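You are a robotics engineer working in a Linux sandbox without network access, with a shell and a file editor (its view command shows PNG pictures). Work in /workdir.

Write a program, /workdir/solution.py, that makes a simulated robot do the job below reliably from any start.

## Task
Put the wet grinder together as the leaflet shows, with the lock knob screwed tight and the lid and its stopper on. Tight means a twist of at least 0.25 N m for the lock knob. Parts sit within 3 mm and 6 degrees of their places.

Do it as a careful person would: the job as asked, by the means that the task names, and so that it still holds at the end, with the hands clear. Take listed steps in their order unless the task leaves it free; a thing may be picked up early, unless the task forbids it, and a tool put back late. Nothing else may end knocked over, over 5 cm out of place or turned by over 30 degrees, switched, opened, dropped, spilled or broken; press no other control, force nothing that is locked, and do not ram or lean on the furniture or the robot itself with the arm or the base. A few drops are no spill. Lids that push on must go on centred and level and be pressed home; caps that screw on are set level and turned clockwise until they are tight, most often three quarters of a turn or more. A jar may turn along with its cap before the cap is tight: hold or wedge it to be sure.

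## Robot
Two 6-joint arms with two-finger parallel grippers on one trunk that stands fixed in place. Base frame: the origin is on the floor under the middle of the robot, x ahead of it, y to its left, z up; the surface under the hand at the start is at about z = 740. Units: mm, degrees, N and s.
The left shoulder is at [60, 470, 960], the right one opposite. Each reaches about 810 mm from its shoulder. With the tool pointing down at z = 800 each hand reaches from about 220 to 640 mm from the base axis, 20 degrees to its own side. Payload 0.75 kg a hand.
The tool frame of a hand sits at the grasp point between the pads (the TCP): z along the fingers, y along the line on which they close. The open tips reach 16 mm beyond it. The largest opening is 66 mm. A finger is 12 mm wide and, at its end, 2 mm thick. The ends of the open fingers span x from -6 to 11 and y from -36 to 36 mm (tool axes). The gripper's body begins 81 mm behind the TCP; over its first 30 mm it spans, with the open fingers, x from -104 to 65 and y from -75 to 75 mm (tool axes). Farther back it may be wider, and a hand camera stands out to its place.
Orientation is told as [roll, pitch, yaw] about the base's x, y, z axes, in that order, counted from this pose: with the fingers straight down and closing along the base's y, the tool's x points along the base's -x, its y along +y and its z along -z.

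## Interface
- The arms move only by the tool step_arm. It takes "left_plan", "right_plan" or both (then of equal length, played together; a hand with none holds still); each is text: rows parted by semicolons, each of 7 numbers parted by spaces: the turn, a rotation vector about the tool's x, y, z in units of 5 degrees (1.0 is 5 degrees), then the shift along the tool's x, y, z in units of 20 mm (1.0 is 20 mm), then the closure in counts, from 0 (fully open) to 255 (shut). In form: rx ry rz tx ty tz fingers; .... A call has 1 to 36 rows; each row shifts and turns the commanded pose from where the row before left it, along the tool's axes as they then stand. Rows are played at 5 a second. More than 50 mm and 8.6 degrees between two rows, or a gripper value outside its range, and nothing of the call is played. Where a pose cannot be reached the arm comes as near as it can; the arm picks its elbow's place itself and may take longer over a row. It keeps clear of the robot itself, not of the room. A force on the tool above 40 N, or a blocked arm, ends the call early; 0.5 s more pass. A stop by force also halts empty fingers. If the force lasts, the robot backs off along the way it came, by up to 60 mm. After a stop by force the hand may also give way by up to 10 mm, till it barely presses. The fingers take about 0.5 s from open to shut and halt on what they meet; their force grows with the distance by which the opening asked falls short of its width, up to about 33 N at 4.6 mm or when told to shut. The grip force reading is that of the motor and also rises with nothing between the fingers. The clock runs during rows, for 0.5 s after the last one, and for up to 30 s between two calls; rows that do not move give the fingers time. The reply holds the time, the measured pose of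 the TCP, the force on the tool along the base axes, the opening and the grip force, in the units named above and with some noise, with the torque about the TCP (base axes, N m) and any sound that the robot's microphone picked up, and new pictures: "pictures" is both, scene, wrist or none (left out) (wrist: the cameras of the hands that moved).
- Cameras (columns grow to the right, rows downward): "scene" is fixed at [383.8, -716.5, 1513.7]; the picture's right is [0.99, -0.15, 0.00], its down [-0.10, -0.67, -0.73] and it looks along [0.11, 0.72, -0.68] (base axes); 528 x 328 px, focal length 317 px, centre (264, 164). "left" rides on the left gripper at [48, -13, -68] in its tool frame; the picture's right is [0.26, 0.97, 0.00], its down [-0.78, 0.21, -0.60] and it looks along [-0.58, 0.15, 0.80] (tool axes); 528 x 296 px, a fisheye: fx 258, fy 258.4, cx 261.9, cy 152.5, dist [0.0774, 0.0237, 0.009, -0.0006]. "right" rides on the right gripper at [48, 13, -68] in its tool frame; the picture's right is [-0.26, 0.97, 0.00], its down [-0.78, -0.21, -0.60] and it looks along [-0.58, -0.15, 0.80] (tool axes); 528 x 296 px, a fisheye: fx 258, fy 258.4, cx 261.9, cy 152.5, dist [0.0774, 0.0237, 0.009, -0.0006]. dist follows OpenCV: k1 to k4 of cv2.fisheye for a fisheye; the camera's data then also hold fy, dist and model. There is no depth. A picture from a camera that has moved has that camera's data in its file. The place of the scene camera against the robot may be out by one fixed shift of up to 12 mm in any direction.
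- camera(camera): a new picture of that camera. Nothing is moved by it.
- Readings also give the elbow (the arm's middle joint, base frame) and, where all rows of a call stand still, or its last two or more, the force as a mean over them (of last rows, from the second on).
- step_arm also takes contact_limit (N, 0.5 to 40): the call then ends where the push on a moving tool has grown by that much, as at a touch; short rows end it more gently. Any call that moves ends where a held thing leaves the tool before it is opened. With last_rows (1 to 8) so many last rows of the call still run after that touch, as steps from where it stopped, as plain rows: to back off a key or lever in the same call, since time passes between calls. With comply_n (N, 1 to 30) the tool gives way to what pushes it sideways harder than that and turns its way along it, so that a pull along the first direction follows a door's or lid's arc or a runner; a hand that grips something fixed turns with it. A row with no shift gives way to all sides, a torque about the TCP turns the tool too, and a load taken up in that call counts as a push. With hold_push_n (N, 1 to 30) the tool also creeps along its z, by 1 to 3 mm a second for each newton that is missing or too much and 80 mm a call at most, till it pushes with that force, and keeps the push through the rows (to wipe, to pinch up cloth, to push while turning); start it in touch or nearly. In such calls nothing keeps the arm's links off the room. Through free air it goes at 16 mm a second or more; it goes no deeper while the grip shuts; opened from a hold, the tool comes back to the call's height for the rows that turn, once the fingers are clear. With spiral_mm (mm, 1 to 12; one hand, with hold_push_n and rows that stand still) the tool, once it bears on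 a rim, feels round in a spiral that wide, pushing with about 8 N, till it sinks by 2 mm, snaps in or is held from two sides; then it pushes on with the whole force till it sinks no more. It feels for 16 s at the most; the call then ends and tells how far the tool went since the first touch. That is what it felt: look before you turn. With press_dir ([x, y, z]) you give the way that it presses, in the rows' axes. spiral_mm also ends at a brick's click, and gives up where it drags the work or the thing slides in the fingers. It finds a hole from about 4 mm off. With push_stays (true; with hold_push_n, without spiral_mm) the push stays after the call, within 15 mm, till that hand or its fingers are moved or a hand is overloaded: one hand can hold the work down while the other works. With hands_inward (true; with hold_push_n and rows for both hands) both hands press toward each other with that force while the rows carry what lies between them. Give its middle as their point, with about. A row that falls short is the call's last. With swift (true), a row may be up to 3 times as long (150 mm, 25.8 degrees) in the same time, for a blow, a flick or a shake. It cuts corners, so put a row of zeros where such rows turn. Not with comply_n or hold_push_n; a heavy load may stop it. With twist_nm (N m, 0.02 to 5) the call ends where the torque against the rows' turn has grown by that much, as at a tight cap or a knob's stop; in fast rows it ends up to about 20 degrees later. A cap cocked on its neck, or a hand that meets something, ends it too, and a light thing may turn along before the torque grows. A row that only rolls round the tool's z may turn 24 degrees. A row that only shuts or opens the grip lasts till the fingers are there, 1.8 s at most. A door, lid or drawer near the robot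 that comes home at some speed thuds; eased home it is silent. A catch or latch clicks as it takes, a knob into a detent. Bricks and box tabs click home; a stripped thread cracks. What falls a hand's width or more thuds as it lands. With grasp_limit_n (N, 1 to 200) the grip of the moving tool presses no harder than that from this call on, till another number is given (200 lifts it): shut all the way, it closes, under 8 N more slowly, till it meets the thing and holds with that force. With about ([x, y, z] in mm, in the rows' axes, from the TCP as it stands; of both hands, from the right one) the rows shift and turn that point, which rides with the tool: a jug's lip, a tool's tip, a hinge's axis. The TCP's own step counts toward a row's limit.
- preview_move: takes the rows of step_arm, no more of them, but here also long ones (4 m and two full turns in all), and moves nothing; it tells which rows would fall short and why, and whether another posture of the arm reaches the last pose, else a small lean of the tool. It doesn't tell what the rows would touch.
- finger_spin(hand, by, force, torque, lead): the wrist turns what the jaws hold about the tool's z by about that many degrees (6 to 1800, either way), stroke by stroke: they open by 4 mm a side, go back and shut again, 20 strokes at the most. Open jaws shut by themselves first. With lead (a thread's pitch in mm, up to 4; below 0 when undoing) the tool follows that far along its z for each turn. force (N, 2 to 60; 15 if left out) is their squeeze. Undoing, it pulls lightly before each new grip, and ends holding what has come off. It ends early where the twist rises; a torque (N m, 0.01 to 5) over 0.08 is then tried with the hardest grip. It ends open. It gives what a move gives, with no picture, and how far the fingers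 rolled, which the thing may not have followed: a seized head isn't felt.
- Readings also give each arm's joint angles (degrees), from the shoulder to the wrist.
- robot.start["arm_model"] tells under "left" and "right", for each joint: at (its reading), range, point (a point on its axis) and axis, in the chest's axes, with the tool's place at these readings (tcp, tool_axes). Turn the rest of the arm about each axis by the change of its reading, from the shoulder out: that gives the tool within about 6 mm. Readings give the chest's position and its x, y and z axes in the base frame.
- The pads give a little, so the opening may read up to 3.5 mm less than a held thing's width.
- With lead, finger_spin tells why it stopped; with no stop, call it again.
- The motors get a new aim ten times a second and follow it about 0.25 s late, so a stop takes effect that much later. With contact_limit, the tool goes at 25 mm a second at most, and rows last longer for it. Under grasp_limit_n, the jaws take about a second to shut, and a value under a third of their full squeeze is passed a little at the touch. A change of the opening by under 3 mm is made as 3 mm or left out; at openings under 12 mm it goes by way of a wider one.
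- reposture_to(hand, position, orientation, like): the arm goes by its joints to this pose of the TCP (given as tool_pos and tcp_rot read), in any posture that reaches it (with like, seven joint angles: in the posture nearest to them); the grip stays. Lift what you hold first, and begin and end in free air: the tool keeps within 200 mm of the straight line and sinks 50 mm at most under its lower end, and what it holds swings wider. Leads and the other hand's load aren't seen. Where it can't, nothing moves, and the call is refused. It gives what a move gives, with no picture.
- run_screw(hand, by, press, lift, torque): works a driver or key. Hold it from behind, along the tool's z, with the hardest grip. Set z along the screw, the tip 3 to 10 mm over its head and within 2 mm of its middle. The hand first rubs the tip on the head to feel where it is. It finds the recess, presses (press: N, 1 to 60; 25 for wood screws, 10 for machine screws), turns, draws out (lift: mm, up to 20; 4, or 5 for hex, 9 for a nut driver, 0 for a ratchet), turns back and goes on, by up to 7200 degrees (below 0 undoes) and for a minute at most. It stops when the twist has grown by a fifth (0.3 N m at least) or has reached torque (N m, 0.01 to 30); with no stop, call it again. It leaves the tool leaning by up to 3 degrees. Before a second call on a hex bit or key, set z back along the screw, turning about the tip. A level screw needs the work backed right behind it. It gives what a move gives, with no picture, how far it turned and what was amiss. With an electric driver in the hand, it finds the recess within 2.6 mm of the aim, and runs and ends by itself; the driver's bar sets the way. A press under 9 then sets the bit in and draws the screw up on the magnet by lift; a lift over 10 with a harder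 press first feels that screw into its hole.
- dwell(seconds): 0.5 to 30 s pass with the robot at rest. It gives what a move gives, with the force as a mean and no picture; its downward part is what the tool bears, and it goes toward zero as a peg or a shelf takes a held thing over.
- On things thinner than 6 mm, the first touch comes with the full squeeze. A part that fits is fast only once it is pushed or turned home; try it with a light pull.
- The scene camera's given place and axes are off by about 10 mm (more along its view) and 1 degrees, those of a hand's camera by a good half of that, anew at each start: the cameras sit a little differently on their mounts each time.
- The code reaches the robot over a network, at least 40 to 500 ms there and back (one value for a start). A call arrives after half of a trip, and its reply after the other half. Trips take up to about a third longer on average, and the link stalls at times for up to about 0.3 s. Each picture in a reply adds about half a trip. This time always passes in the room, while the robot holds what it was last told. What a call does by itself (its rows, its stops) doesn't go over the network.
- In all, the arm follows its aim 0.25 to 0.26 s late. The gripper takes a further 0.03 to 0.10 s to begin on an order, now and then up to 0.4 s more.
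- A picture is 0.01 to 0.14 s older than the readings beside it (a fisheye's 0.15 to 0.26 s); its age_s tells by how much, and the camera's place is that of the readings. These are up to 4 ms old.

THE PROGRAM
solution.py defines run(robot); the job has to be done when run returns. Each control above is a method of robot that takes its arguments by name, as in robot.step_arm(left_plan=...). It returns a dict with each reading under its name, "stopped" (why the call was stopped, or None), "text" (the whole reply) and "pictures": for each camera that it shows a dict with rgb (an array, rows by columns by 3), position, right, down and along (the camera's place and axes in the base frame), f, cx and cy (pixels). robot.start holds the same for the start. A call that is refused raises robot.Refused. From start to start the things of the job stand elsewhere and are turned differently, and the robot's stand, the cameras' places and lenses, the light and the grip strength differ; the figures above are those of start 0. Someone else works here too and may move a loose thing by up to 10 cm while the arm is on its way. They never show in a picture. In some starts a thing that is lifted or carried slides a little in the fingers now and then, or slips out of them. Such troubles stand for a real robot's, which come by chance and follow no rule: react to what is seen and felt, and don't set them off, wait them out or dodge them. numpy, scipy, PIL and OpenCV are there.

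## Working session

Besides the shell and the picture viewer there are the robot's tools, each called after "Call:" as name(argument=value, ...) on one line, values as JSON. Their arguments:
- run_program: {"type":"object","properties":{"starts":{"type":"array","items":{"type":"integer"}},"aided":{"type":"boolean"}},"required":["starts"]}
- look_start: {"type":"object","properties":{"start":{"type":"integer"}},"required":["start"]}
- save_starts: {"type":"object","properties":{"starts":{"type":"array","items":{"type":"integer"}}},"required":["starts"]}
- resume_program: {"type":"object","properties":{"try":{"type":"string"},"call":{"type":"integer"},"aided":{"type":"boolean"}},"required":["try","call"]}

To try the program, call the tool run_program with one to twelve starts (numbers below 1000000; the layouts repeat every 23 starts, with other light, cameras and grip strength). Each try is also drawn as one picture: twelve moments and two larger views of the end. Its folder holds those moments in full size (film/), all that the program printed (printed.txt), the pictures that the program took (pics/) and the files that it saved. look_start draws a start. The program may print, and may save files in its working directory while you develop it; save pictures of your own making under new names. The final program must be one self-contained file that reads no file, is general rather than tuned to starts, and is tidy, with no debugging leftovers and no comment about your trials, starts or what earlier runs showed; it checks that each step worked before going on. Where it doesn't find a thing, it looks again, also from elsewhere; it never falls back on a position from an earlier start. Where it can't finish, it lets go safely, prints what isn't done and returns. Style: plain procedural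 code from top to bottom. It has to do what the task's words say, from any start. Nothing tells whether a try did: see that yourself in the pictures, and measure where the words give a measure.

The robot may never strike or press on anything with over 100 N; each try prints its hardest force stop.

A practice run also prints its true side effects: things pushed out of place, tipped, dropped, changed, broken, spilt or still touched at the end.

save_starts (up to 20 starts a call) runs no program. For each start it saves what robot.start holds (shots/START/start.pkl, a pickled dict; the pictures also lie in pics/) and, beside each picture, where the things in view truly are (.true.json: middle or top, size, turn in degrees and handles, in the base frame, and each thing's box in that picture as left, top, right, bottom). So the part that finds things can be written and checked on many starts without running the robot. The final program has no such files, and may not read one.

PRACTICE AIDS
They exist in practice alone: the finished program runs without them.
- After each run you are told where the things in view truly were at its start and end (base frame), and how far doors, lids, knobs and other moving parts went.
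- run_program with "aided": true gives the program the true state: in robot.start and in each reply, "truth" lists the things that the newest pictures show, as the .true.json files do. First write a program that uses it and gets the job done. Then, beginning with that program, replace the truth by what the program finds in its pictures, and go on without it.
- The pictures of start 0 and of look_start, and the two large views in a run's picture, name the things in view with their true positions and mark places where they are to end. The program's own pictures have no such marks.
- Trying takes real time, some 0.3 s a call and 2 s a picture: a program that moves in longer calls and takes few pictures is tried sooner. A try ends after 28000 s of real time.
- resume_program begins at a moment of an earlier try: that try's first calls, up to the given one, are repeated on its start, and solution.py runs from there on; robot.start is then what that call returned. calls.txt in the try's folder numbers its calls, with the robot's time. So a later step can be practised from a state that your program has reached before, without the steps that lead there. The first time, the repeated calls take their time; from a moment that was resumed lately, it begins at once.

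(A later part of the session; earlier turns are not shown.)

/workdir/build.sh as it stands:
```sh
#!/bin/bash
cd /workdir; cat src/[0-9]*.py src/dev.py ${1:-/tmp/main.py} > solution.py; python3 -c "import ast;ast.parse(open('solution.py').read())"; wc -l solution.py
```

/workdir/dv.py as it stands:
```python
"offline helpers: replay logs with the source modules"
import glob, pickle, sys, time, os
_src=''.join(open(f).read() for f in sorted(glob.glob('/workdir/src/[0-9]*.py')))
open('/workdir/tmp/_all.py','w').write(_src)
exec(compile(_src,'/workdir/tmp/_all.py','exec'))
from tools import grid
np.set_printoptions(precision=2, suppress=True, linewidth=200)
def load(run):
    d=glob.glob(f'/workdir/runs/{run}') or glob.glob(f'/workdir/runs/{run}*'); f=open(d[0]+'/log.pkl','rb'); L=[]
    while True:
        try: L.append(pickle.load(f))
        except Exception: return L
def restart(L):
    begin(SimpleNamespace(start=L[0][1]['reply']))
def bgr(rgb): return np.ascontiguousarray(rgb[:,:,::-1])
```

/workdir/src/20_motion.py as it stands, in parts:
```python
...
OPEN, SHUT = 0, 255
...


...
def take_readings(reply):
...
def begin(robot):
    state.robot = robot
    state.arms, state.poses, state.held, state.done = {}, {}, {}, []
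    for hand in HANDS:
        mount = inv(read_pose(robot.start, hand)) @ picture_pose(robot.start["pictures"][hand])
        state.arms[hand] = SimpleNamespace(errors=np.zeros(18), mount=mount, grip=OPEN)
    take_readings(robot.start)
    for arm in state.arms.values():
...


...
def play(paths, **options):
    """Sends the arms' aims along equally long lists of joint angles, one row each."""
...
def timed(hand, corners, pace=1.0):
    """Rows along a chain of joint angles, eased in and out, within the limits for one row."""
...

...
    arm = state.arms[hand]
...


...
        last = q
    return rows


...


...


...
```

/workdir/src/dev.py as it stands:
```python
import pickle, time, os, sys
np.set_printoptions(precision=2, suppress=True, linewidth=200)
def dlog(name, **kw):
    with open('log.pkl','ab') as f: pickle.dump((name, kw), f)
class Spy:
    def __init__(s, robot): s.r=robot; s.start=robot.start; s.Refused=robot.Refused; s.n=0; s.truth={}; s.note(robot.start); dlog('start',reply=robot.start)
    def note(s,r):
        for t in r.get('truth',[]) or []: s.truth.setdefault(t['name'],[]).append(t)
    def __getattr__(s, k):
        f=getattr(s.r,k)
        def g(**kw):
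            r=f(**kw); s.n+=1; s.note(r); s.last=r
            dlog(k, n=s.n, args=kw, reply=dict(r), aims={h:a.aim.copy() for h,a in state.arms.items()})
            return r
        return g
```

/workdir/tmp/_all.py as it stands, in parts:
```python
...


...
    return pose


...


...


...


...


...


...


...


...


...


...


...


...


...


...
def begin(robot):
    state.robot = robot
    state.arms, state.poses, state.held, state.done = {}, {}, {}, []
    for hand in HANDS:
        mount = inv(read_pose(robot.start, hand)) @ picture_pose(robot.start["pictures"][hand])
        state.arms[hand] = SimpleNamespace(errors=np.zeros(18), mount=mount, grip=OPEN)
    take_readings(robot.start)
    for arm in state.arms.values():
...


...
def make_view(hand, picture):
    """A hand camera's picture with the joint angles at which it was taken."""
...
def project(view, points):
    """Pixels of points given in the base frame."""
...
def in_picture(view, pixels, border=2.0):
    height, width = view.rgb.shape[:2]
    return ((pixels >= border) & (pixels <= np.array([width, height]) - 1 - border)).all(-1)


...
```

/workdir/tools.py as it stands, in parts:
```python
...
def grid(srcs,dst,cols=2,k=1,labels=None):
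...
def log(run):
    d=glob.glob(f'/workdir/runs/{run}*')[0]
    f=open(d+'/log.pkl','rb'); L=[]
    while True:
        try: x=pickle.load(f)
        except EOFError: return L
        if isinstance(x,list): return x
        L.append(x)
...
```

```bash
cd /workdir; python3 - <<'E'
s=open('src/20_motion.py').read()
s=s.replace('''FULL_OPENING = 66.0
''','''FULL_OPENING = 66.0
FRICTION = np.array([0.33, 0.7, 0.33, 0.22, 0.3, 0.42])
SAG = np.array([0.0, -0.4, 0.0, 0.0, -0.1, 0.0])
''').replace('''        arm.aim = arm.q.copy()
''','''        arm.aim, arm.sag = arm.q.copy(), SAG.copy()
''')
s+='''def follow(hand, path, **options):
    """Takes the arm along joint angles, aiming ahead of them by what the joints' friction holds back."""
    arm = state.arms[hand]
    lead, aims = np.clip(arm.aim - arm.q - arm.sag, -FRICTION, FRICTION), []
    for before, q in zip([arm.q] + list(path), path):
        lead = np.clip(lead + 5 * (q - before), -FRICTION, FRICTION)
        aims.append(q + arm.sag + lead)
    moved = np.abs(path[-1] - arm.q) > 0.4
    reply = play({hand: timed_again(hand, aims)}, **options)
    if not reply["stopped"] and not options:
        arm.sag += 0.5 * (arm.aim - arm.q - lead - arm.sag) * moved
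    return reply


def timed_again(hand, aims):
    """Splits any row that has become too long."""
    rows, last = [], state.arms[hand].aim
    for q in aims:
        step = untwist(inv(forward(hand, last)) @ forward(hand, q))
        count = int(max(norm(step[:3]) / 47, norm(step[3:]) / 8.3)) + 1
        rows += list(np.linspace(last, q, count + 1)[1:])
        last = q
    return rows


def straight(hand, start, goal):
    """Joint angles along the tool's straight way between two poses."""
    step = untwist(inv(start) @ goal)
    count = int(max(norm(step[:3]) / 12, norm(step[3:]) / 5)) + 2
    return [joints_for(hand, blend(start, goal, share)) for share in np.linspace(0, 1, count)]


def glide(hand, goal, pace=0.5, **options):
    return follow(hand, timed(hand, straight(hand, tool_pose(hand), goal), pace), **options)


def jacobian(hand, q, point):
    """Shift of a point that rides with the tool, and the tool's turn, per degree of each joint."""
    pose = true_tool(hand, q)
    moved = [true_tool(hand, q + step) for step in np.eye(6) * 0.01]
    return 100 * np.array([np.r_[apply(m, point) - apply(pose, point), untwist(m @ inv(pose))[3:]] for m in moved]).T


def settle(hand, goal, point=(0, 0, 0), tolerance=(0.6, 0.6, 1.5), tries=8):
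    """Brings a point of the tool to its place, moving as few of the sticking joints as it can."""
    arm = state.arms[hand]
    scale = np.r_[tolerance, 1.2, 1.2, 1.2]
    choices = [np.flatnonzero([n >> j & 1 for j in range(6)]) for n in range(1, 64)]
    for attempt in range(tries + 1):
        pose = tool_pose(hand)
        miss = np.r_[apply(goal, point) - apply(pose, point), untwist(goal @ inv(pose))[3:]] / scale
        if max(norm(miss[:2]), np.abs(miss).max()) < 1 or attempt == tries:
            return miss * scale
        slopes = jacobian(hand, arm.q, point) / scale[:, None]
        best = None
        for joints in choices:
            change = np.linalg.lstsq(slopes[:, joints], miss, rcond=None)[0]
            cost = np.sum((slopes[:, joints] @ change - miss) ** 2) + np.sum((0.06 * slopes[:, joints]) ** 2)
            if best is None or cost < best[0]:
                best = cost, joints, change
        aim = arm.aim.copy()
        for j, change in zip(*best[1:]):
            sign = np.sign(change)
            ahead = arm.q[j] + arm.sag[j] + change + 0.8 * sign * FRICTION[j]
            aim[j] = sign * max(sign * ahead, sign * aim[j] + 0.6 * abs(change))
        play({hand: timed_again(hand, [aim])})


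def hold_still(hand, rows=1, **options):
    return play({hand: [state.arms[hand].aim] * rows}, **options)


def set_grip(hand, closure, **options):
    state.arms[hand].grip = int(closure)
    return hold_still(hand, 3, **options)


def closure_for(opening):
    return int(np.clip(round(255 * (1 - opening / FULL_OPENING)), OPEN, SHUT))


'''
open('src/20_motion.py','w').write(s)
E
cat > /tmp/main.py <<'E'
def travel(hand,pose,pace=1.0): return follow(hand,timed(hand,[state.arms[hand].q,joints_for(hand,pose)],pace))
def show(tag,hand,r=None):
    a=state.arms[hand]; print(tag,tool_pose(hand)[:3,3].round(1),'lag',a.aim-a.q,'F',a.force,'open',a.opening,r and r['stopped'])
def centre(hand):
    a=state.arms[hand]; q=a.aim.copy(); m=0
    for s in (1,-1,1,-1):
        play({hand:timed(hand,[a.aim,q+s*np.array([1.5,-1.5,-1.5,2,-2,2])],.3)}); m=m+(a.aim-a.q)/4
    play({hand:timed(hand,[a.aim,q],.3)}); print('  centre',m)
def run(robot):
    robot=Spy(robot); begin(robot)
    state.arms[LEFT].errors=np.array([-0.05,-0.49,-0.32,-0.78,1.96,-1.,-2.9,-0.63,3.6,0.65,0.23,0.02,0.05,0.65,0.69,-0.01,0.73,0.])
    state.arms[RIGHT].errors=np.array([0.91,-0.23,-0.07,-1.52,0.12,2.03,-2.86,-3.93,-1.17,-0.9,0.32,0.06,-0.05,-0.65,-0.83,-0.09,0.09,0.])
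    h=RIGHT; a=state.arms[h]
    P=pointing((400,-560,880),-15,10); travel(h,shift(z=100)@P); travel(h,P); show('hover',h); centre(h)
    G=forward(h,a.q); e=Rotation.from_matrix(G[:3,:3]@np.diag([-1.,1,-1])).as_euler('xyz',degrees=True)
    r=take_readings(robot.reposture_to(hand=h,position=list(G[:3,3]),orientation=list(e))); a.aim=inverse(h,G); print(r['text'][:200].split('\n')[:2]); show('repost',h); centre(h)
    r=glide(h,shift(z=-140)@P,.3,contact_limit=3); show('touch',h,r); print(r['text'])
    glide(h,P); show('up',h); centre(h)
    rng=np.random.default_rng(0)
    for k in range(10):
        G=shift(*rng.uniform(-15,15,2),150)@P; glide(h,shift(z=25)@G); glide(h,G,.3); e0=tool_pose(h)[:3,3]-G[:3,3]; n=robot.n; m=settle(h,G); n=robot.n-n
        glide(h,shift(z=-6)@G,.1); print('glide',e0,'settle',n,m[:3],'down',tool_pose(h)[:3,3]-G[:3,3])
    # roller
    G=pointing((419,-242-9,782+28),0,0); travel(h,shift(z=130)@G); glide(h,shift(z=40)@G); settle(h,shift(z=40)@G); glide(h,G,.3); show('at roller',h)
    r=set_grip(h,SHUT,pictures='wrist'); show('gripped',h); print(r['right_grip_force'])
    glide(h,shift(z=60)@G,.3); r=hold_still(h,3,pictures='wrist'); show('lifted',h); centre(h); r=hold_still(h,3,pictures='wrist'); show('lifted',h)
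    r=glide(h,shift(z=1)@G,.3); show('down',h,r); set_grip(h,OPEN); glide(h,shift(z=200)@G)
    # base
    h=LEFT; a=state.arms[h]; B=np.array([500,86,915.]); az=bearing(h,B)
    G=pointing(B,az,35); H=G@shift(z=-90)
    travel(h,shift(z=60)@H); glide(h,H); glide(h,G,.3); settle(h,G); show('at post',h); r=set_grip(h,SHUT,pictures='wrist'); show('gripped',h)
    for k in range(1,7):
        r=play({h:timed(h,straight(h,true_tool(h,a.aim),frame(-10*rz(az)[:3,0])@true_tool(h,a.aim)),.1)}); show('pull',h,r)
        if r['stopped']: break
    hold_still(h,2,pictures='both')
    set_grip(h,OPEN); glide(h,tool_pose(h)@shift(z=-90))
E
./build.sh
```

```text
586 solution.py
```

Call:
run_program(starts=[0])

```text
start 0: the program ran to its end; ended at 157 s after 119 calls; force stops 0; side effects: none; picture: runs/011_start0/film.png
truly, at the start (base frame, mm): grinder base middle [500.0, 86.0, 875.0], turned -76.0 degrees; grinder drum middle [390.0, 421.0, 795.0], turned 86.0 degrees; roller holder middle [680.0, -166.0, 771.0], turned 92.0 degrees; stone roller middle [419.0, -137.0, 782.0], turned -90.0 degrees; batter wiper middle [390.0, -368.0, 785.0], turned -90.0 degrees; stone roller middle [419.0, -242.0, 782.0], turned -90.0 degrees; batter wiper middle [450.0, -368.0, 785.0], turned -90.0 degrees; pressure plate middle [576.0, -198.0, 756.0], turned 180.0 degrees; buffer ring middle [736.0, -302.0, 746.0], turned -155.0 degrees; grinder lid middle [645.0, 496.0, 792.0], turned 73.0 degrees; lid stopper middle [508.0, -305.0, 763.0], turned 90.0 degrees; lock knob middle [643.0, -360.0, 752.0], turned 77.0 degrees; draining board middle [490.0, -260.0, 751.0], turned -90.0 degrees
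truly, at the end (base frame, mm): grinder base middle [461.0, 123.0, 875.0], turned -72.0 degrees; grinder drum middle [390.0, 421.0, 795.0], turned 86.0 degrees; roller holder middle [680.0, -166.0, 771.0], turned 92.0 degrees; stone roller middle [419.0, -137.0, 782.0], turned -90.0 degrees; batter wiper middle [390.0, -368.0, 785.0], turned -90.0 degrees; stone roller middle [418.0, -244.0, 782.0], turned -91.0 degrees; batter wiper middle [450.0, -368.0, 785.0], turned -90.0 degrees; pressure plate middle [576.0, -198.0, 756.0], turned 180.0 degrees; buffer ring middle [736.0, -302.0, 746.0], turned -155.0 degrees; grinder lid middle [645.0, 496.0, 792.0], turned 73.0 degrees; lid stopper middle [508.0, -305.0, 763.0], turned 90.0 degrees; lock knob middle [643.0, -360.0, 752.0], turned 77.0 degrees; draining board middle [490.0, -260.0, 751.0], turned -90.0 degrees; draining board middle [510.0, 414.0, 744.0], turned -94.0 degrees
ht hand): the force on the tool changed by as much as was asked; the commanded pose now lies on the row's line, as far along as the tool got
up [ 398.8 -561.7  885.1] lag [-0.07 -0.28 -0.56 -0.17 -0.15  0.31] F [ 0.7  0.8 -5.2] open 66.0 None
  centre [-0.22  0.18 -0.04 -0.17 -0.4   0.09]
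glide [ 1.31 -0.7   0.42] settle 1 [0.31 0.03 1.01] down [ 1.02 -0.27 -6.02]
glide [ 1.81 -0.77 -1.18] settle 2 [-0.08 -0.3  -0.09] down [ 0.73 -0.98 -6.28]
glide [ 1.28 -0.01  1.9 ] settle 2 [ 0.46 -0.38 -1.23] down [ 0.61 -0.49 -5.52]
glide [ 1.27 -0.66 -0.23] settle 3 [-0.31  0.09  0.07] down [-0.12  0.64 -5.96]
glide [2.25 1.02 0.37] settle 3 [-0.28  0.01 -0.32] down [ 1.67  0.92 -5.54]
glide [ 1.56 -1.05  0.8 ] settle 4 [-0.24  0.16 -0.06] down [ 0.8  -1.65 -7.69]
glide [ 1.8  -1.56 -0.22] settle 7 [0.12 0.28 0.25] down [ 0.13 -0.47 -4.31]
glide [ 0.9  -0.01 -0.24] settle 1 [ 0.2  -0.37  1.14] down [ 0.46 -2.1  -6.9 ]
glide [ 1.19 -1.07 -0.04] settle 2 [-0.16 -0.01  0.28] down [ 0.14 -1.08 -4.7 ]
glide [ 1.04 -1.03 -0.88] settle 5 [ 0.39 -0.45  0.72] down [ 2.07 -1.9  -6.18]
at roller [ 420.  -254.   809.2] lag [ 0.15  0.51  0.07  0.62 -0.08  0.16] F [ 0.5 -0.3  4.1] open 66.0 None
gripped [ 419.7 -253.1  809. ] lag [-0.11  0.49  0.05  0.98  0.03 -0.52] F [-0.2  0.3  3.3] open 49.6 None
33.4
lifted [ 417.  -254.8  863.3] lag [-0.5  -1.73 -0.61  1.21 -0.03 -0.69] F [  0.9   1.3 -11.2] open 49.6 None
  centre [-0.15 -0.97 -0.09  0.82 -0.46 -0.18]
lifted [ 417.3 -258.7  863.9] lag [ 0.16 -1.66 -0.59  0.79 -0.6   0.07] F [ 2.2  0.5 -9.1] open 49.6 None
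down [ 420.  -252.8  811.3] lag [ 0.16 -0.09  0.46  1.01 -1.   -0.15] F [ 0.7  0.1 -1.6] open 49.6 None
at post [500.   86.5 914.4] lag [ 0.08 -1.39  0.01 -0.21 -0.27 -0.05] F [ 4.3 -2.2 -3.5] open 66.0 None
gripped [501.1  87.5 914.7] lag [ 0.17 -1.37 -0.01  0.14 -0.19 -0.44] F [ 5.1 -4.1  0. ] open 14.6 None
pull [497.9  89.4 915. ] lag [ 0.24 -2.2   1.07 -0.49  0.38  0.19] F [ 18.5 -15.7  -1.4] open 14.6 None
pull [490.2  95.8 915.3] lag [ 0.23 -2.18  1.04 -0.6   0.4   0.21] F [ 17.7 -14.8  -1.6] open 14.6 None
pull [482.5 103.1 915.4] lag [ 0.22 -2.11  0.92 -0.32  0.35  0.04] F [ 17.7 -14.8  -2.4] open 14.6 None
pull [474.8 110.5 915.3] lag [ 0.29 -2.08  0.87 -0.39  0.17  0.25] F [ 17.1 -13.5  -3. ] open 14.6 None
pull [468.  117.8 915.3] lag [ 0.44 -2.08  0.75 -0.56  0.4   0.36] F [ 16.9 -15.1  -3.3] open 14.6 None
pull [460.8 124.8 915.5] lag [ 0.5  -2.11  0.81 -0.61  0.26  0.55] F [ 18.5 -13.2  -3.4] open 14.6 None
```

```bash
cd /workdir; head -32 runs/011_start0/printed.txt | cut -c1-400 | grep -v '^left_\|^chest'; head -12 runs/011_start0/calls.txt; python3 -c "
from dv import *
L=load('011'); ims=[bgr(p['rgb']) for n,k in L[1:] for c,p in (k['reply'].get('pictures') or {}).items()]
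grid(ims,'tmp/a.png',3)
"
```

```text
hover [ 400.3 -556.5  878.6] lag [ 0.66  0.07  0.19 -2.36 -0.38  1.91] F [ 0.6 -1.3  3.7] open 66.0 None
  centre [ 0.06 -0.74 -0.25 -2.    0.1   1.31]
['t: 14.6', 'left_tool_pos: [300.8, 188.1, 1109.0]']
repost [ 394.5 -554.   866. ] lag [ 0.02 -0.16 -0.11 -0.28  0.06  0.13] F [1.  0.4 3.9] open 66.0 None
  centre [-0.   -0.71 -0.52  0.02 -0.09 -0.03]
touch [ 387.9 -556.   854.7] lag [0. 0. 0. 0. 0. 0.] F [ 0.  -0.3 -1.5] open 66.0 stopped in row 1 (right hand): the force on the tool changed by as much as was asked; the commanded pose now lies on the row's line, as far along as the tool got
t: 24.9
right_tool_pos: [387.2, -556.8, 854.3]
right_tcp_rot: [1.0, -6.1, -14.9]
right_ft_force: [0.0, -0.3, -1.5]
right_wrist_torque: [-0.1, -0.08, 0.05]
right_opening: 66.0
right_grip_force: 0.0
right_joint angles: [-15.5, 6.4, 0.0, 125.1, 1.6, 42.4, -1.8]
right_elbow: [148.6, -495.2, 1252.2]
right joints allow a turn about the tool's z of: [170.0, -170.0]
stopped in row 1 (right hand): the force on the tool changed by as much as was asked; the commanded pose now lies on the row's line, as far along as the tool got
up [ 398.8 -561.7  885.1] lag [-0.07 -0.28 -0.56 -0.17 -0.15  0.31] F [ 0.7  0.8 -5.2] open 66.0 None
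  centre [-0.22  0.18 -0.04 -0.17 -0.4   0.09]
glide [ 1.31 -0.7   0.42] settle 1 [0.31 0.03 1.01] down [ 1.02 -0.27 -6.02]
glide [ 1.81 -0.77 -1.18] settle 2 [-0.08 -0.3  -0.09] down [ 0.73 -0.98 -6.28]
glide [ 1.28 -0.01  1.9 ] settle 2 [ 0.46 -0.38 -1.23] down [ 0.61 -0.49 -5.52]
1 3.6 s step_arm
2 5.0 s step_arm
3 6.4 s step_arm
4 8.4 s step_arm
5 10.4 s step_arm
6 12.4 s step_arm
7 13.8 s step_arm
8 14.6 s reposture_to
9 16.0 s step_arm
10 18.0 s step_arm
11 20.0 s step_arm
12 22.1 s step_arm
```

View /workdir/tmp/a.png

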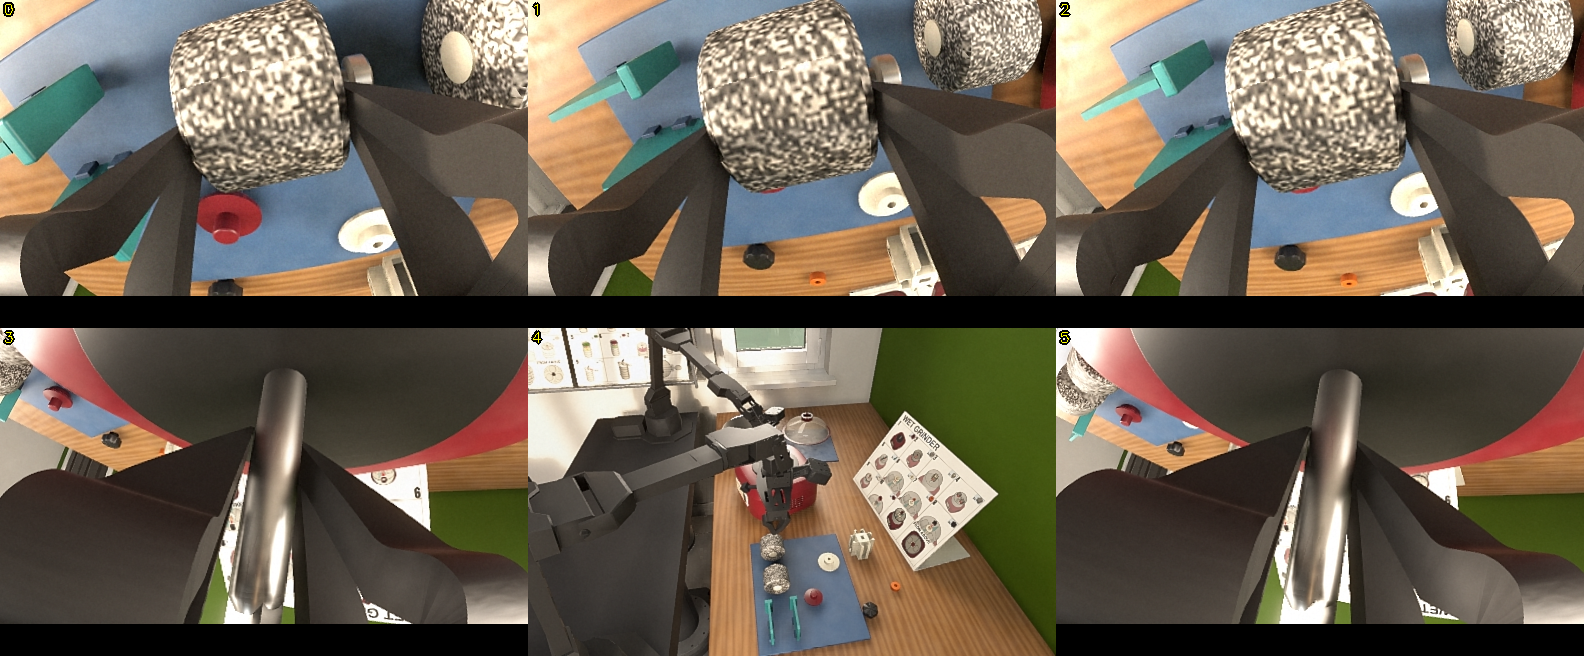

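```bash
cd /workdir; cat >> dv.py <<'E'
def survey_views(L):
    restart(L); V=[]
    for n,k in L[1:]:
        r=k['reply']
        if 'left_tool_pos' in r: take_readings(r)
        for h,p in (r.get('pictures') or {}).items():
            if h!='scene': V.append(make_view(h,p))
    return V
def sviews(s):
    V=survey_views(load('010_start%d'%s)); E=pickle.load(open(f'/workdir/tmp/cal_{s}.pkl','rb'))
    for h in HANDS: state.arms[h].errors=E[h]
    for v in V: v.pose=true_camera(v.hand,v.q)
    return V
def oldviews(run='006'):
    from tools import log
    sviews(0); V=[]
    for n,r in log(run):
        take_readings(r)
        for h,p in r['pictures'].items(): V.append(make_view(h,p))
    return V
def rect(v,o,u,w,hw,hh,k=2,gridmm=20,gamma=1):
    a,b=np.meshgrid(np.arange(-hw*k,hw*k+1)/k,-np.arange(-hh*k,hh*k+1)/k)
    X=np.array(o)+a[...,None]*np.array(u)+b[...,None]*np.array(w); uv=project(v,X).astype(np.float32)
    im=cv2.remap(bgr(v.rgb),uv,None,cv2.INTER_CUBIC)
    if gamma!=1: im=(255*(im/255.)**gamma).astype(np.uint8)
    ov=im.copy()
    for x in range(-(hw//gridmm)*gridmm,hw+1,gridmm):
        cv2.line(ov,((x+hw)*k,0),((x+hw)*k,2*hh*k),(255,255,0),1); cv2.putText(im,str(x),((x+hw)*k+2,2*hh*k-3),0,.35,(0,255,255),1)
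    for y in range(-(hh//gridmm)*gridmm,hh+1,gridmm):
        cv2.line(ov,(0,(hh-y)*k),(2*hw*k,(hh-y)*k),(255,255,0),1); cv2.putText(im,str(y),(2,(hh-y)*k-2),0,.35,(0,255,255),1)
    return cv2.addWeighted(im,.7,ov,.3,0)
import json
def truth(s):
    T={}
    for c in('scene','left','right'):
        for t in json.load(open(f'/workdir/shots/{s}/pics/000_{c}.true.json'))['things']: T.setdefault(t['name'],{})[tuple(t['centre'])]=t
    return {k:list(v.values()) for k,v in T.items()}
E
python3 -c "
from dv import *
V=sviews(0); O=oldviews(); V=sviews(0)
B=frame([499,88,740])@rz(-76)
for i,v in enumerate(V):
    p=project(v,B[:3,3]+[0,0,80])
    if in_picture(v,p,-40): print(i,v.hand,apply(inv(B),v.pose[:3,3]).round(),p.round())
X,Y=B[:3,0],B[:3,1]; o=B[:3,3]
ims=[rect(O[48],o+[0,0,138],X,Y,140,140),rect(V[22],o+[0,0,138],X,Y,140,140),rect(V[21],o+[0,0,138],X,Y,140,140),rect(V[23],o+[0,0,138],X,Y,140,140),rect(V[0],o+[0,0,138],X,Y,140,140),rect(V[16],o+[0,0,138],X,Y,140,140)]
grid(ims,'tmp/a.png',3)
"

```

```text
0 right [ 359. -345.  376.] [436. 182.]
1 left [-315. -180.  413.] [168. 169.]
2 right [ 566. -358.  279.] [402. 287.]
3 left [-502.  -97.  297.] [169. 265.]
6 right [ 484. -204.  274.] [565. 244.]
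7 left [-375.    5.  310.] [  1. 196.]
8 right [ 500. -175.  213.] [537.  17.]
9 left [-374.   39.  253.] [ 40. -12.]
17 left [-111.  -91.  411.] [184. -35.]
20 right [ 321. -156.  355.] [277. 143.]
22 right [ 306. -285.  383.] [324. 206.]
23 left [-173. -162.  410.] [318. 128.]
```

View /workdir/tmp/a.png

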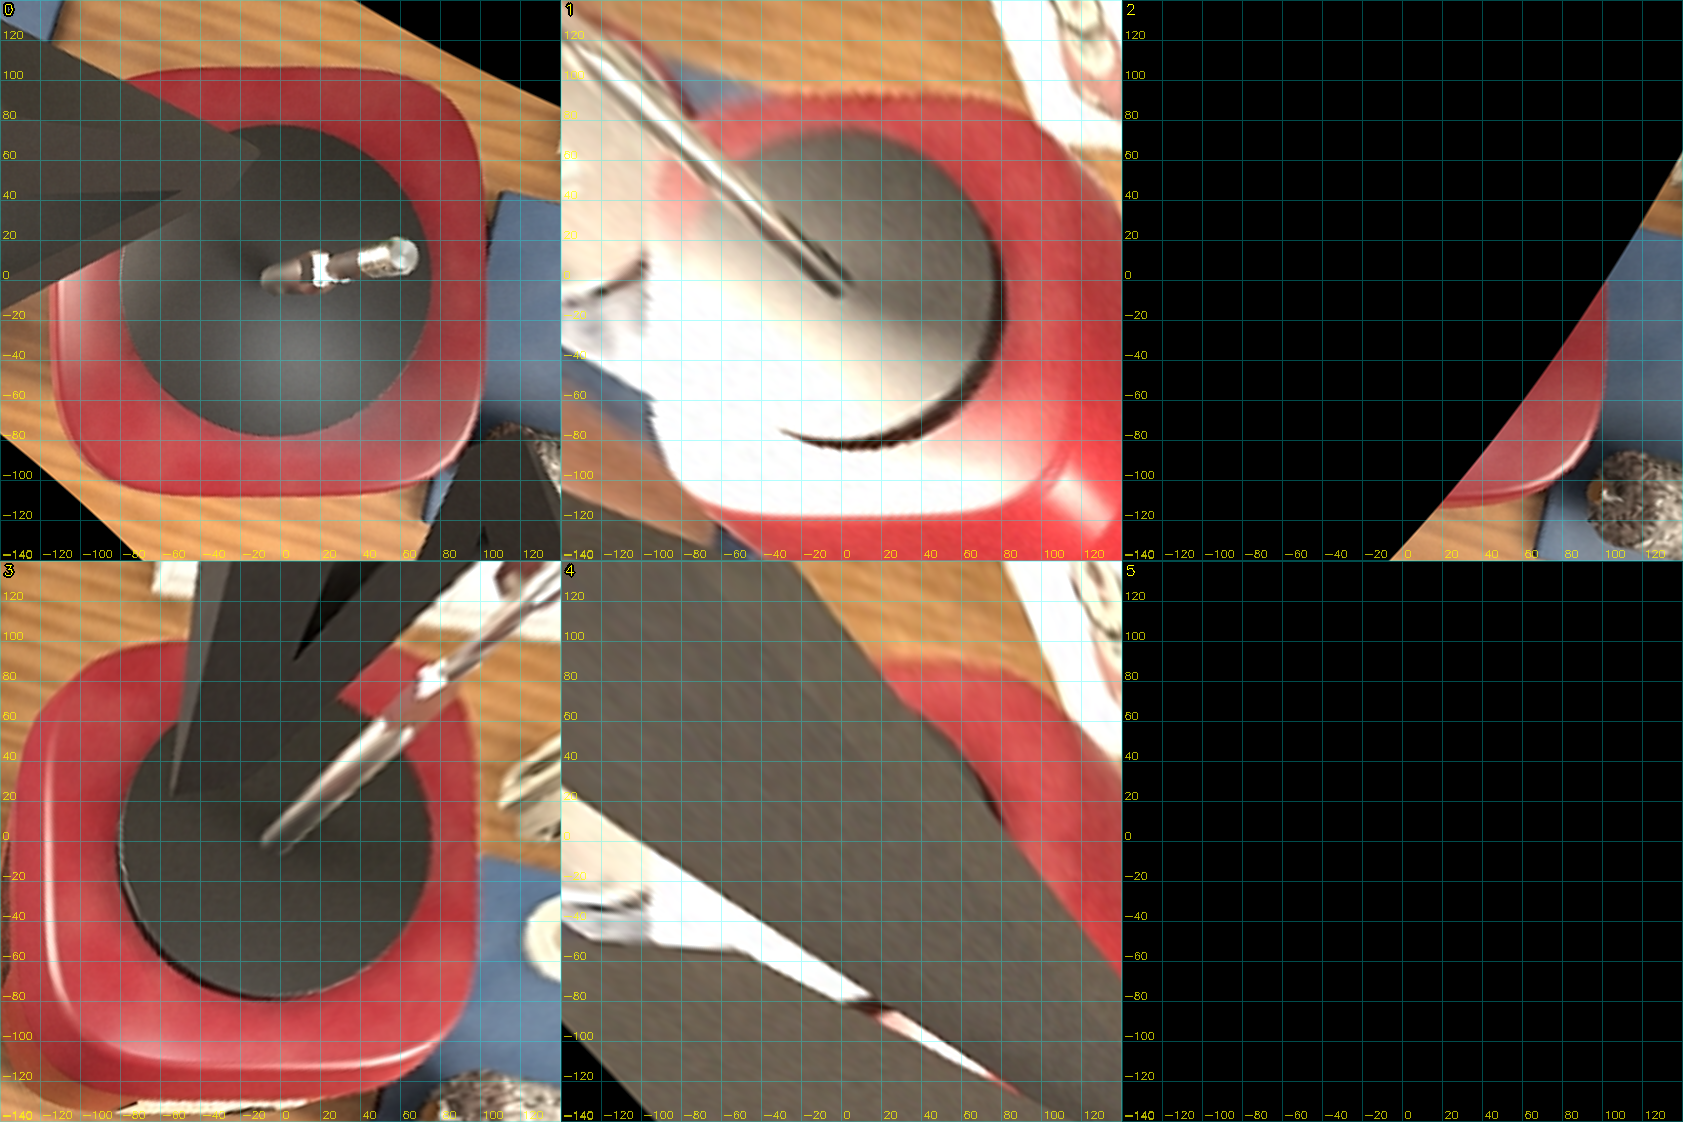

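```bash
cd /workdir; ls; ls src runs; wc -l src/*.py dv.py; cat src/10_kinematics.py
```

```text
build.sh
cal.py
dv.py
errfit.py
geo.py
kba.py
lib0.py
pics
runs
sfm.py
shots
solution.py
src
start0
t_cal.py
tmp
tools.py
runs:
002_start1
004_start0
005_start0
006_start0
007_start0
007_start23
008_start0
009_start0
009_start1
010_start0
010_start1
010_start14
010_start15
010_start2
010_start21
010_start23
010_start3
010_start4
010_start5
010_start6
010_start8
011_start0

src:
10_kinematics.py
20_motion.py
30_camera.py
35_calibration.py
dev.py
  179 src/10_kinematics.py
  159 src/20_motion.py
   69 src/30_camera.py
  128 src/35_calibration.py
   15 src/dev.py
   52 dv.py
  602 total
"""Assembles the wet grinder with both arms. Units are mm, degrees and N; poses are 4 x 4 matrices."""
from types import SimpleNamespace

import cv2
import numpy as np
from scipy.spatial.transform import Rotation

cv2.setNumThreads(1)

LEFT, RIGHT = "left", "right"
HANDS = (LEFT, RIGHT)
TABLE = 740.0
MAT = 748.0
UP = np.array([0.0, 0.0, 1.0])

state = SimpleNamespace(robot=None, arms={}, poses={}, held={}, done=[])


class Trouble(Exception):
    """A step did not work out."""


# ---------------------------------------------------------------- geometry

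def norm(v):
    return np.linalg.norm(v, axis=-1)


def unit(v):
    v = np.asarray(v, float)
    return v / (norm(v)[..., None] + 1e-12)


def wrap(angle, period=360.0):
    return (angle + period / 2) % period - period / 2


def frame(position=(0, 0, 0), rotation=np.eye(3)):
    pose = np.eye(4)
    pose[:3, :3], pose[:3, 3] = rotation, position
    return pose


def shift(x=0.0, y=0.0, z=0.0):
    return frame((x, y, z))


def axis_turn(axis, degrees):
    c, s = np.cos(np.radians(degrees)), np.sin(np.radians(degrees))
    i, j = (axis + 1) % 3, (axis + 2) % 3
    pose = np.eye(4)
    pose[i, i], pose[i, j], pose[j, i], pose[j, j] = c, -s, s, c
    return pose


def rx(degrees):
    return axis_turn(0, degrees)


def ry(degrees):
    return axis_turn(1, degrees)


def rz(degrees):
    return axis_turn(2, degrees)


def twist(v):
    """Pose from a shift (mm) and a rotation vector (degrees)."""
    return frame(v[:3], cv2.Rodrigues(np.radians(np.asarray(v[3:6], float)))[0])


def untwist(pose):
    return np.r_[pose[:3, 3], np.degrees(Rotation.from_matrix(pose[:3, :3]).as_rotvec())]


def inv(pose):
    return frame(-pose[:3, :3].T @ pose[:3, 3], pose[:3, :3].T)


def apply(pose, points):
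    return np.asarray(points, float) @ pose[:3, :3].T + pose[:3, 3]


def blend(a, b, share):
    return a @ twist(untwist(inv(a) @ b) * share)


def heading(v):
    return np.degrees(np.arctan2(v[1], v[0]))


def angle(a, b):
    return np.degrees(np.arccos(np.clip(unit(a) @ unit(b), -1, 1)))


def pointing(position, azimuth, lean, spin=0.0):
    """Tool pose that leans from straight down toward an azimuth; spin 0 has the camera underneath."""
    return frame(position) @ rz(azimuth) @ ry(180 - lean) @ rz(spin)


# ---------------------------------------------------------------- arm model

SHOULDER = {LEFT: np.array([60.0, 470.0, 960.0]), RIGHT: np.array([60.0, -470.0, 960.0])}
SENSE = {LEFT: -1.0, RIGHT: 1.0}
UPPER_ARM, FOREARM, HAND_LENGTH = (59.5, 0.0, 300.0), 300.0, 199.7
LOWEST = np.array([-170.0, -95.0, 19.0, -170.0, -100.0, -171.0])
HIGHEST = np.array([170.0, 67.0, 160.0, 170.0, 122.0, 171.0])


def links(hand, q):
    """Frames of the upper arm, the forearm and the tool at the joint angles q."""
    s = SENSE[hand]
    upper = frame(SHOULDER[hand]) @ rz(s * q[0]) @ ry(q[1])
    fore = upper @ frame(UPPER_ARM) @ ry(q[2]) @ rz(s * q[3])
    tool = fore @ shift(z=FOREARM) @ ry(q[4]) @ rz(s * q[5]) @ shift(z=HAND_LENGTH)
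    return upper, fore, tool


def forward(hand, q):
    return links(hand, q)[2]


def inverse(hand, pose, flip=False):
    """Elbow-up joint angles for a tool pose; out of reach the arm is stretched toward it."""
    s = SENSE[hand]
    wrist = pose[:3, 3] - pose[:3, 2] * HAND_LENGTH - SHOULDER[hand]
    upper, crank = np.hypot(UPPER_ARM[0], UPPER_ARM[2]), np.arctan2(UPPER_ARM[0], UPPER_ARM[2])
    bend = np.arccos(np.clip((wrist @ wrist - upper ** 2 - FOREARM ** 2) / (2 * upper * FOREARM), -1, 1))
    pitch = np.arctan2(norm(wrist[:2]), wrist[2]) - np.arctan2(FOREARM * np.sin(bend), upper + FOREARM * np.cos(bend))
    waist, shoulder, elbow = heading(wrist), np.degrees(pitch - crank), np.degrees(bend + crank)
    m = (rz(waist) @ ry(shoulder + elbow))[:3, :3].T @ pose[:3, :3]
    roll, nod, spin = heading(m[:2, 2]), angle(m[:, 2], UP), heading((-m[2, 0], m[2, 1]))
    if flip:
        roll, nod, spin = roll + 180, -nod, spin + 180
    return np.array([s * waist, shoulder, elbow, wrap(s * roll), nod, wrap(s * spin)])


def slack(q):
    """Degrees left to the nearest joint limit or to the stretched wrist."""
    return min((q - LOWEST).min(), (HIGHEST - q).min(), q[4] - 10)


def mounting(hand, errors):
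    """Where the arm truly stands. errors: six joint offsets, the camera's and the stand's twist."""
    return frame(SHOULDER[hand]) @ twist(errors[12:18]) @ frame(-SHOULDER[hand])


def true_tool(hand, q, errors=None):
    errors = state.arms[hand].errors if errors is None else errors
    return mounting(hand, errors) @ forward(hand, q + errors[:6])


def true_camera(hand, q, errors=None):
    errors = state.arms[hand].errors if errors is None else errors
    return true_tool(hand, q, errors) @ lens(hand, errors)


def lens(hand, errors=None):
    """The hand camera's pose in the tool frame."""
    errors = state.arms[hand].errors if errors is None else errors
    given = state.arms[hand].mount
    return frame(given[:3, 3] + errors[6:9], twist(errors[6:12])[:3, :3] @ given[:3, :3])


def joints_for(hand, pose):
    """Joint readings at which the tool truly has this pose."""
    errors = state.arms[hand].errors
    return inverse(hand, inv(mounting(hand, errors)) @ pose) - errors[:6]


def tool_pose(hand):
    return true_tool(hand, state.arms[hand].q)


def bearing(hand, position):
    return heading(np.asarray(position)[:2] - SHOULDER[hand][:2])
```

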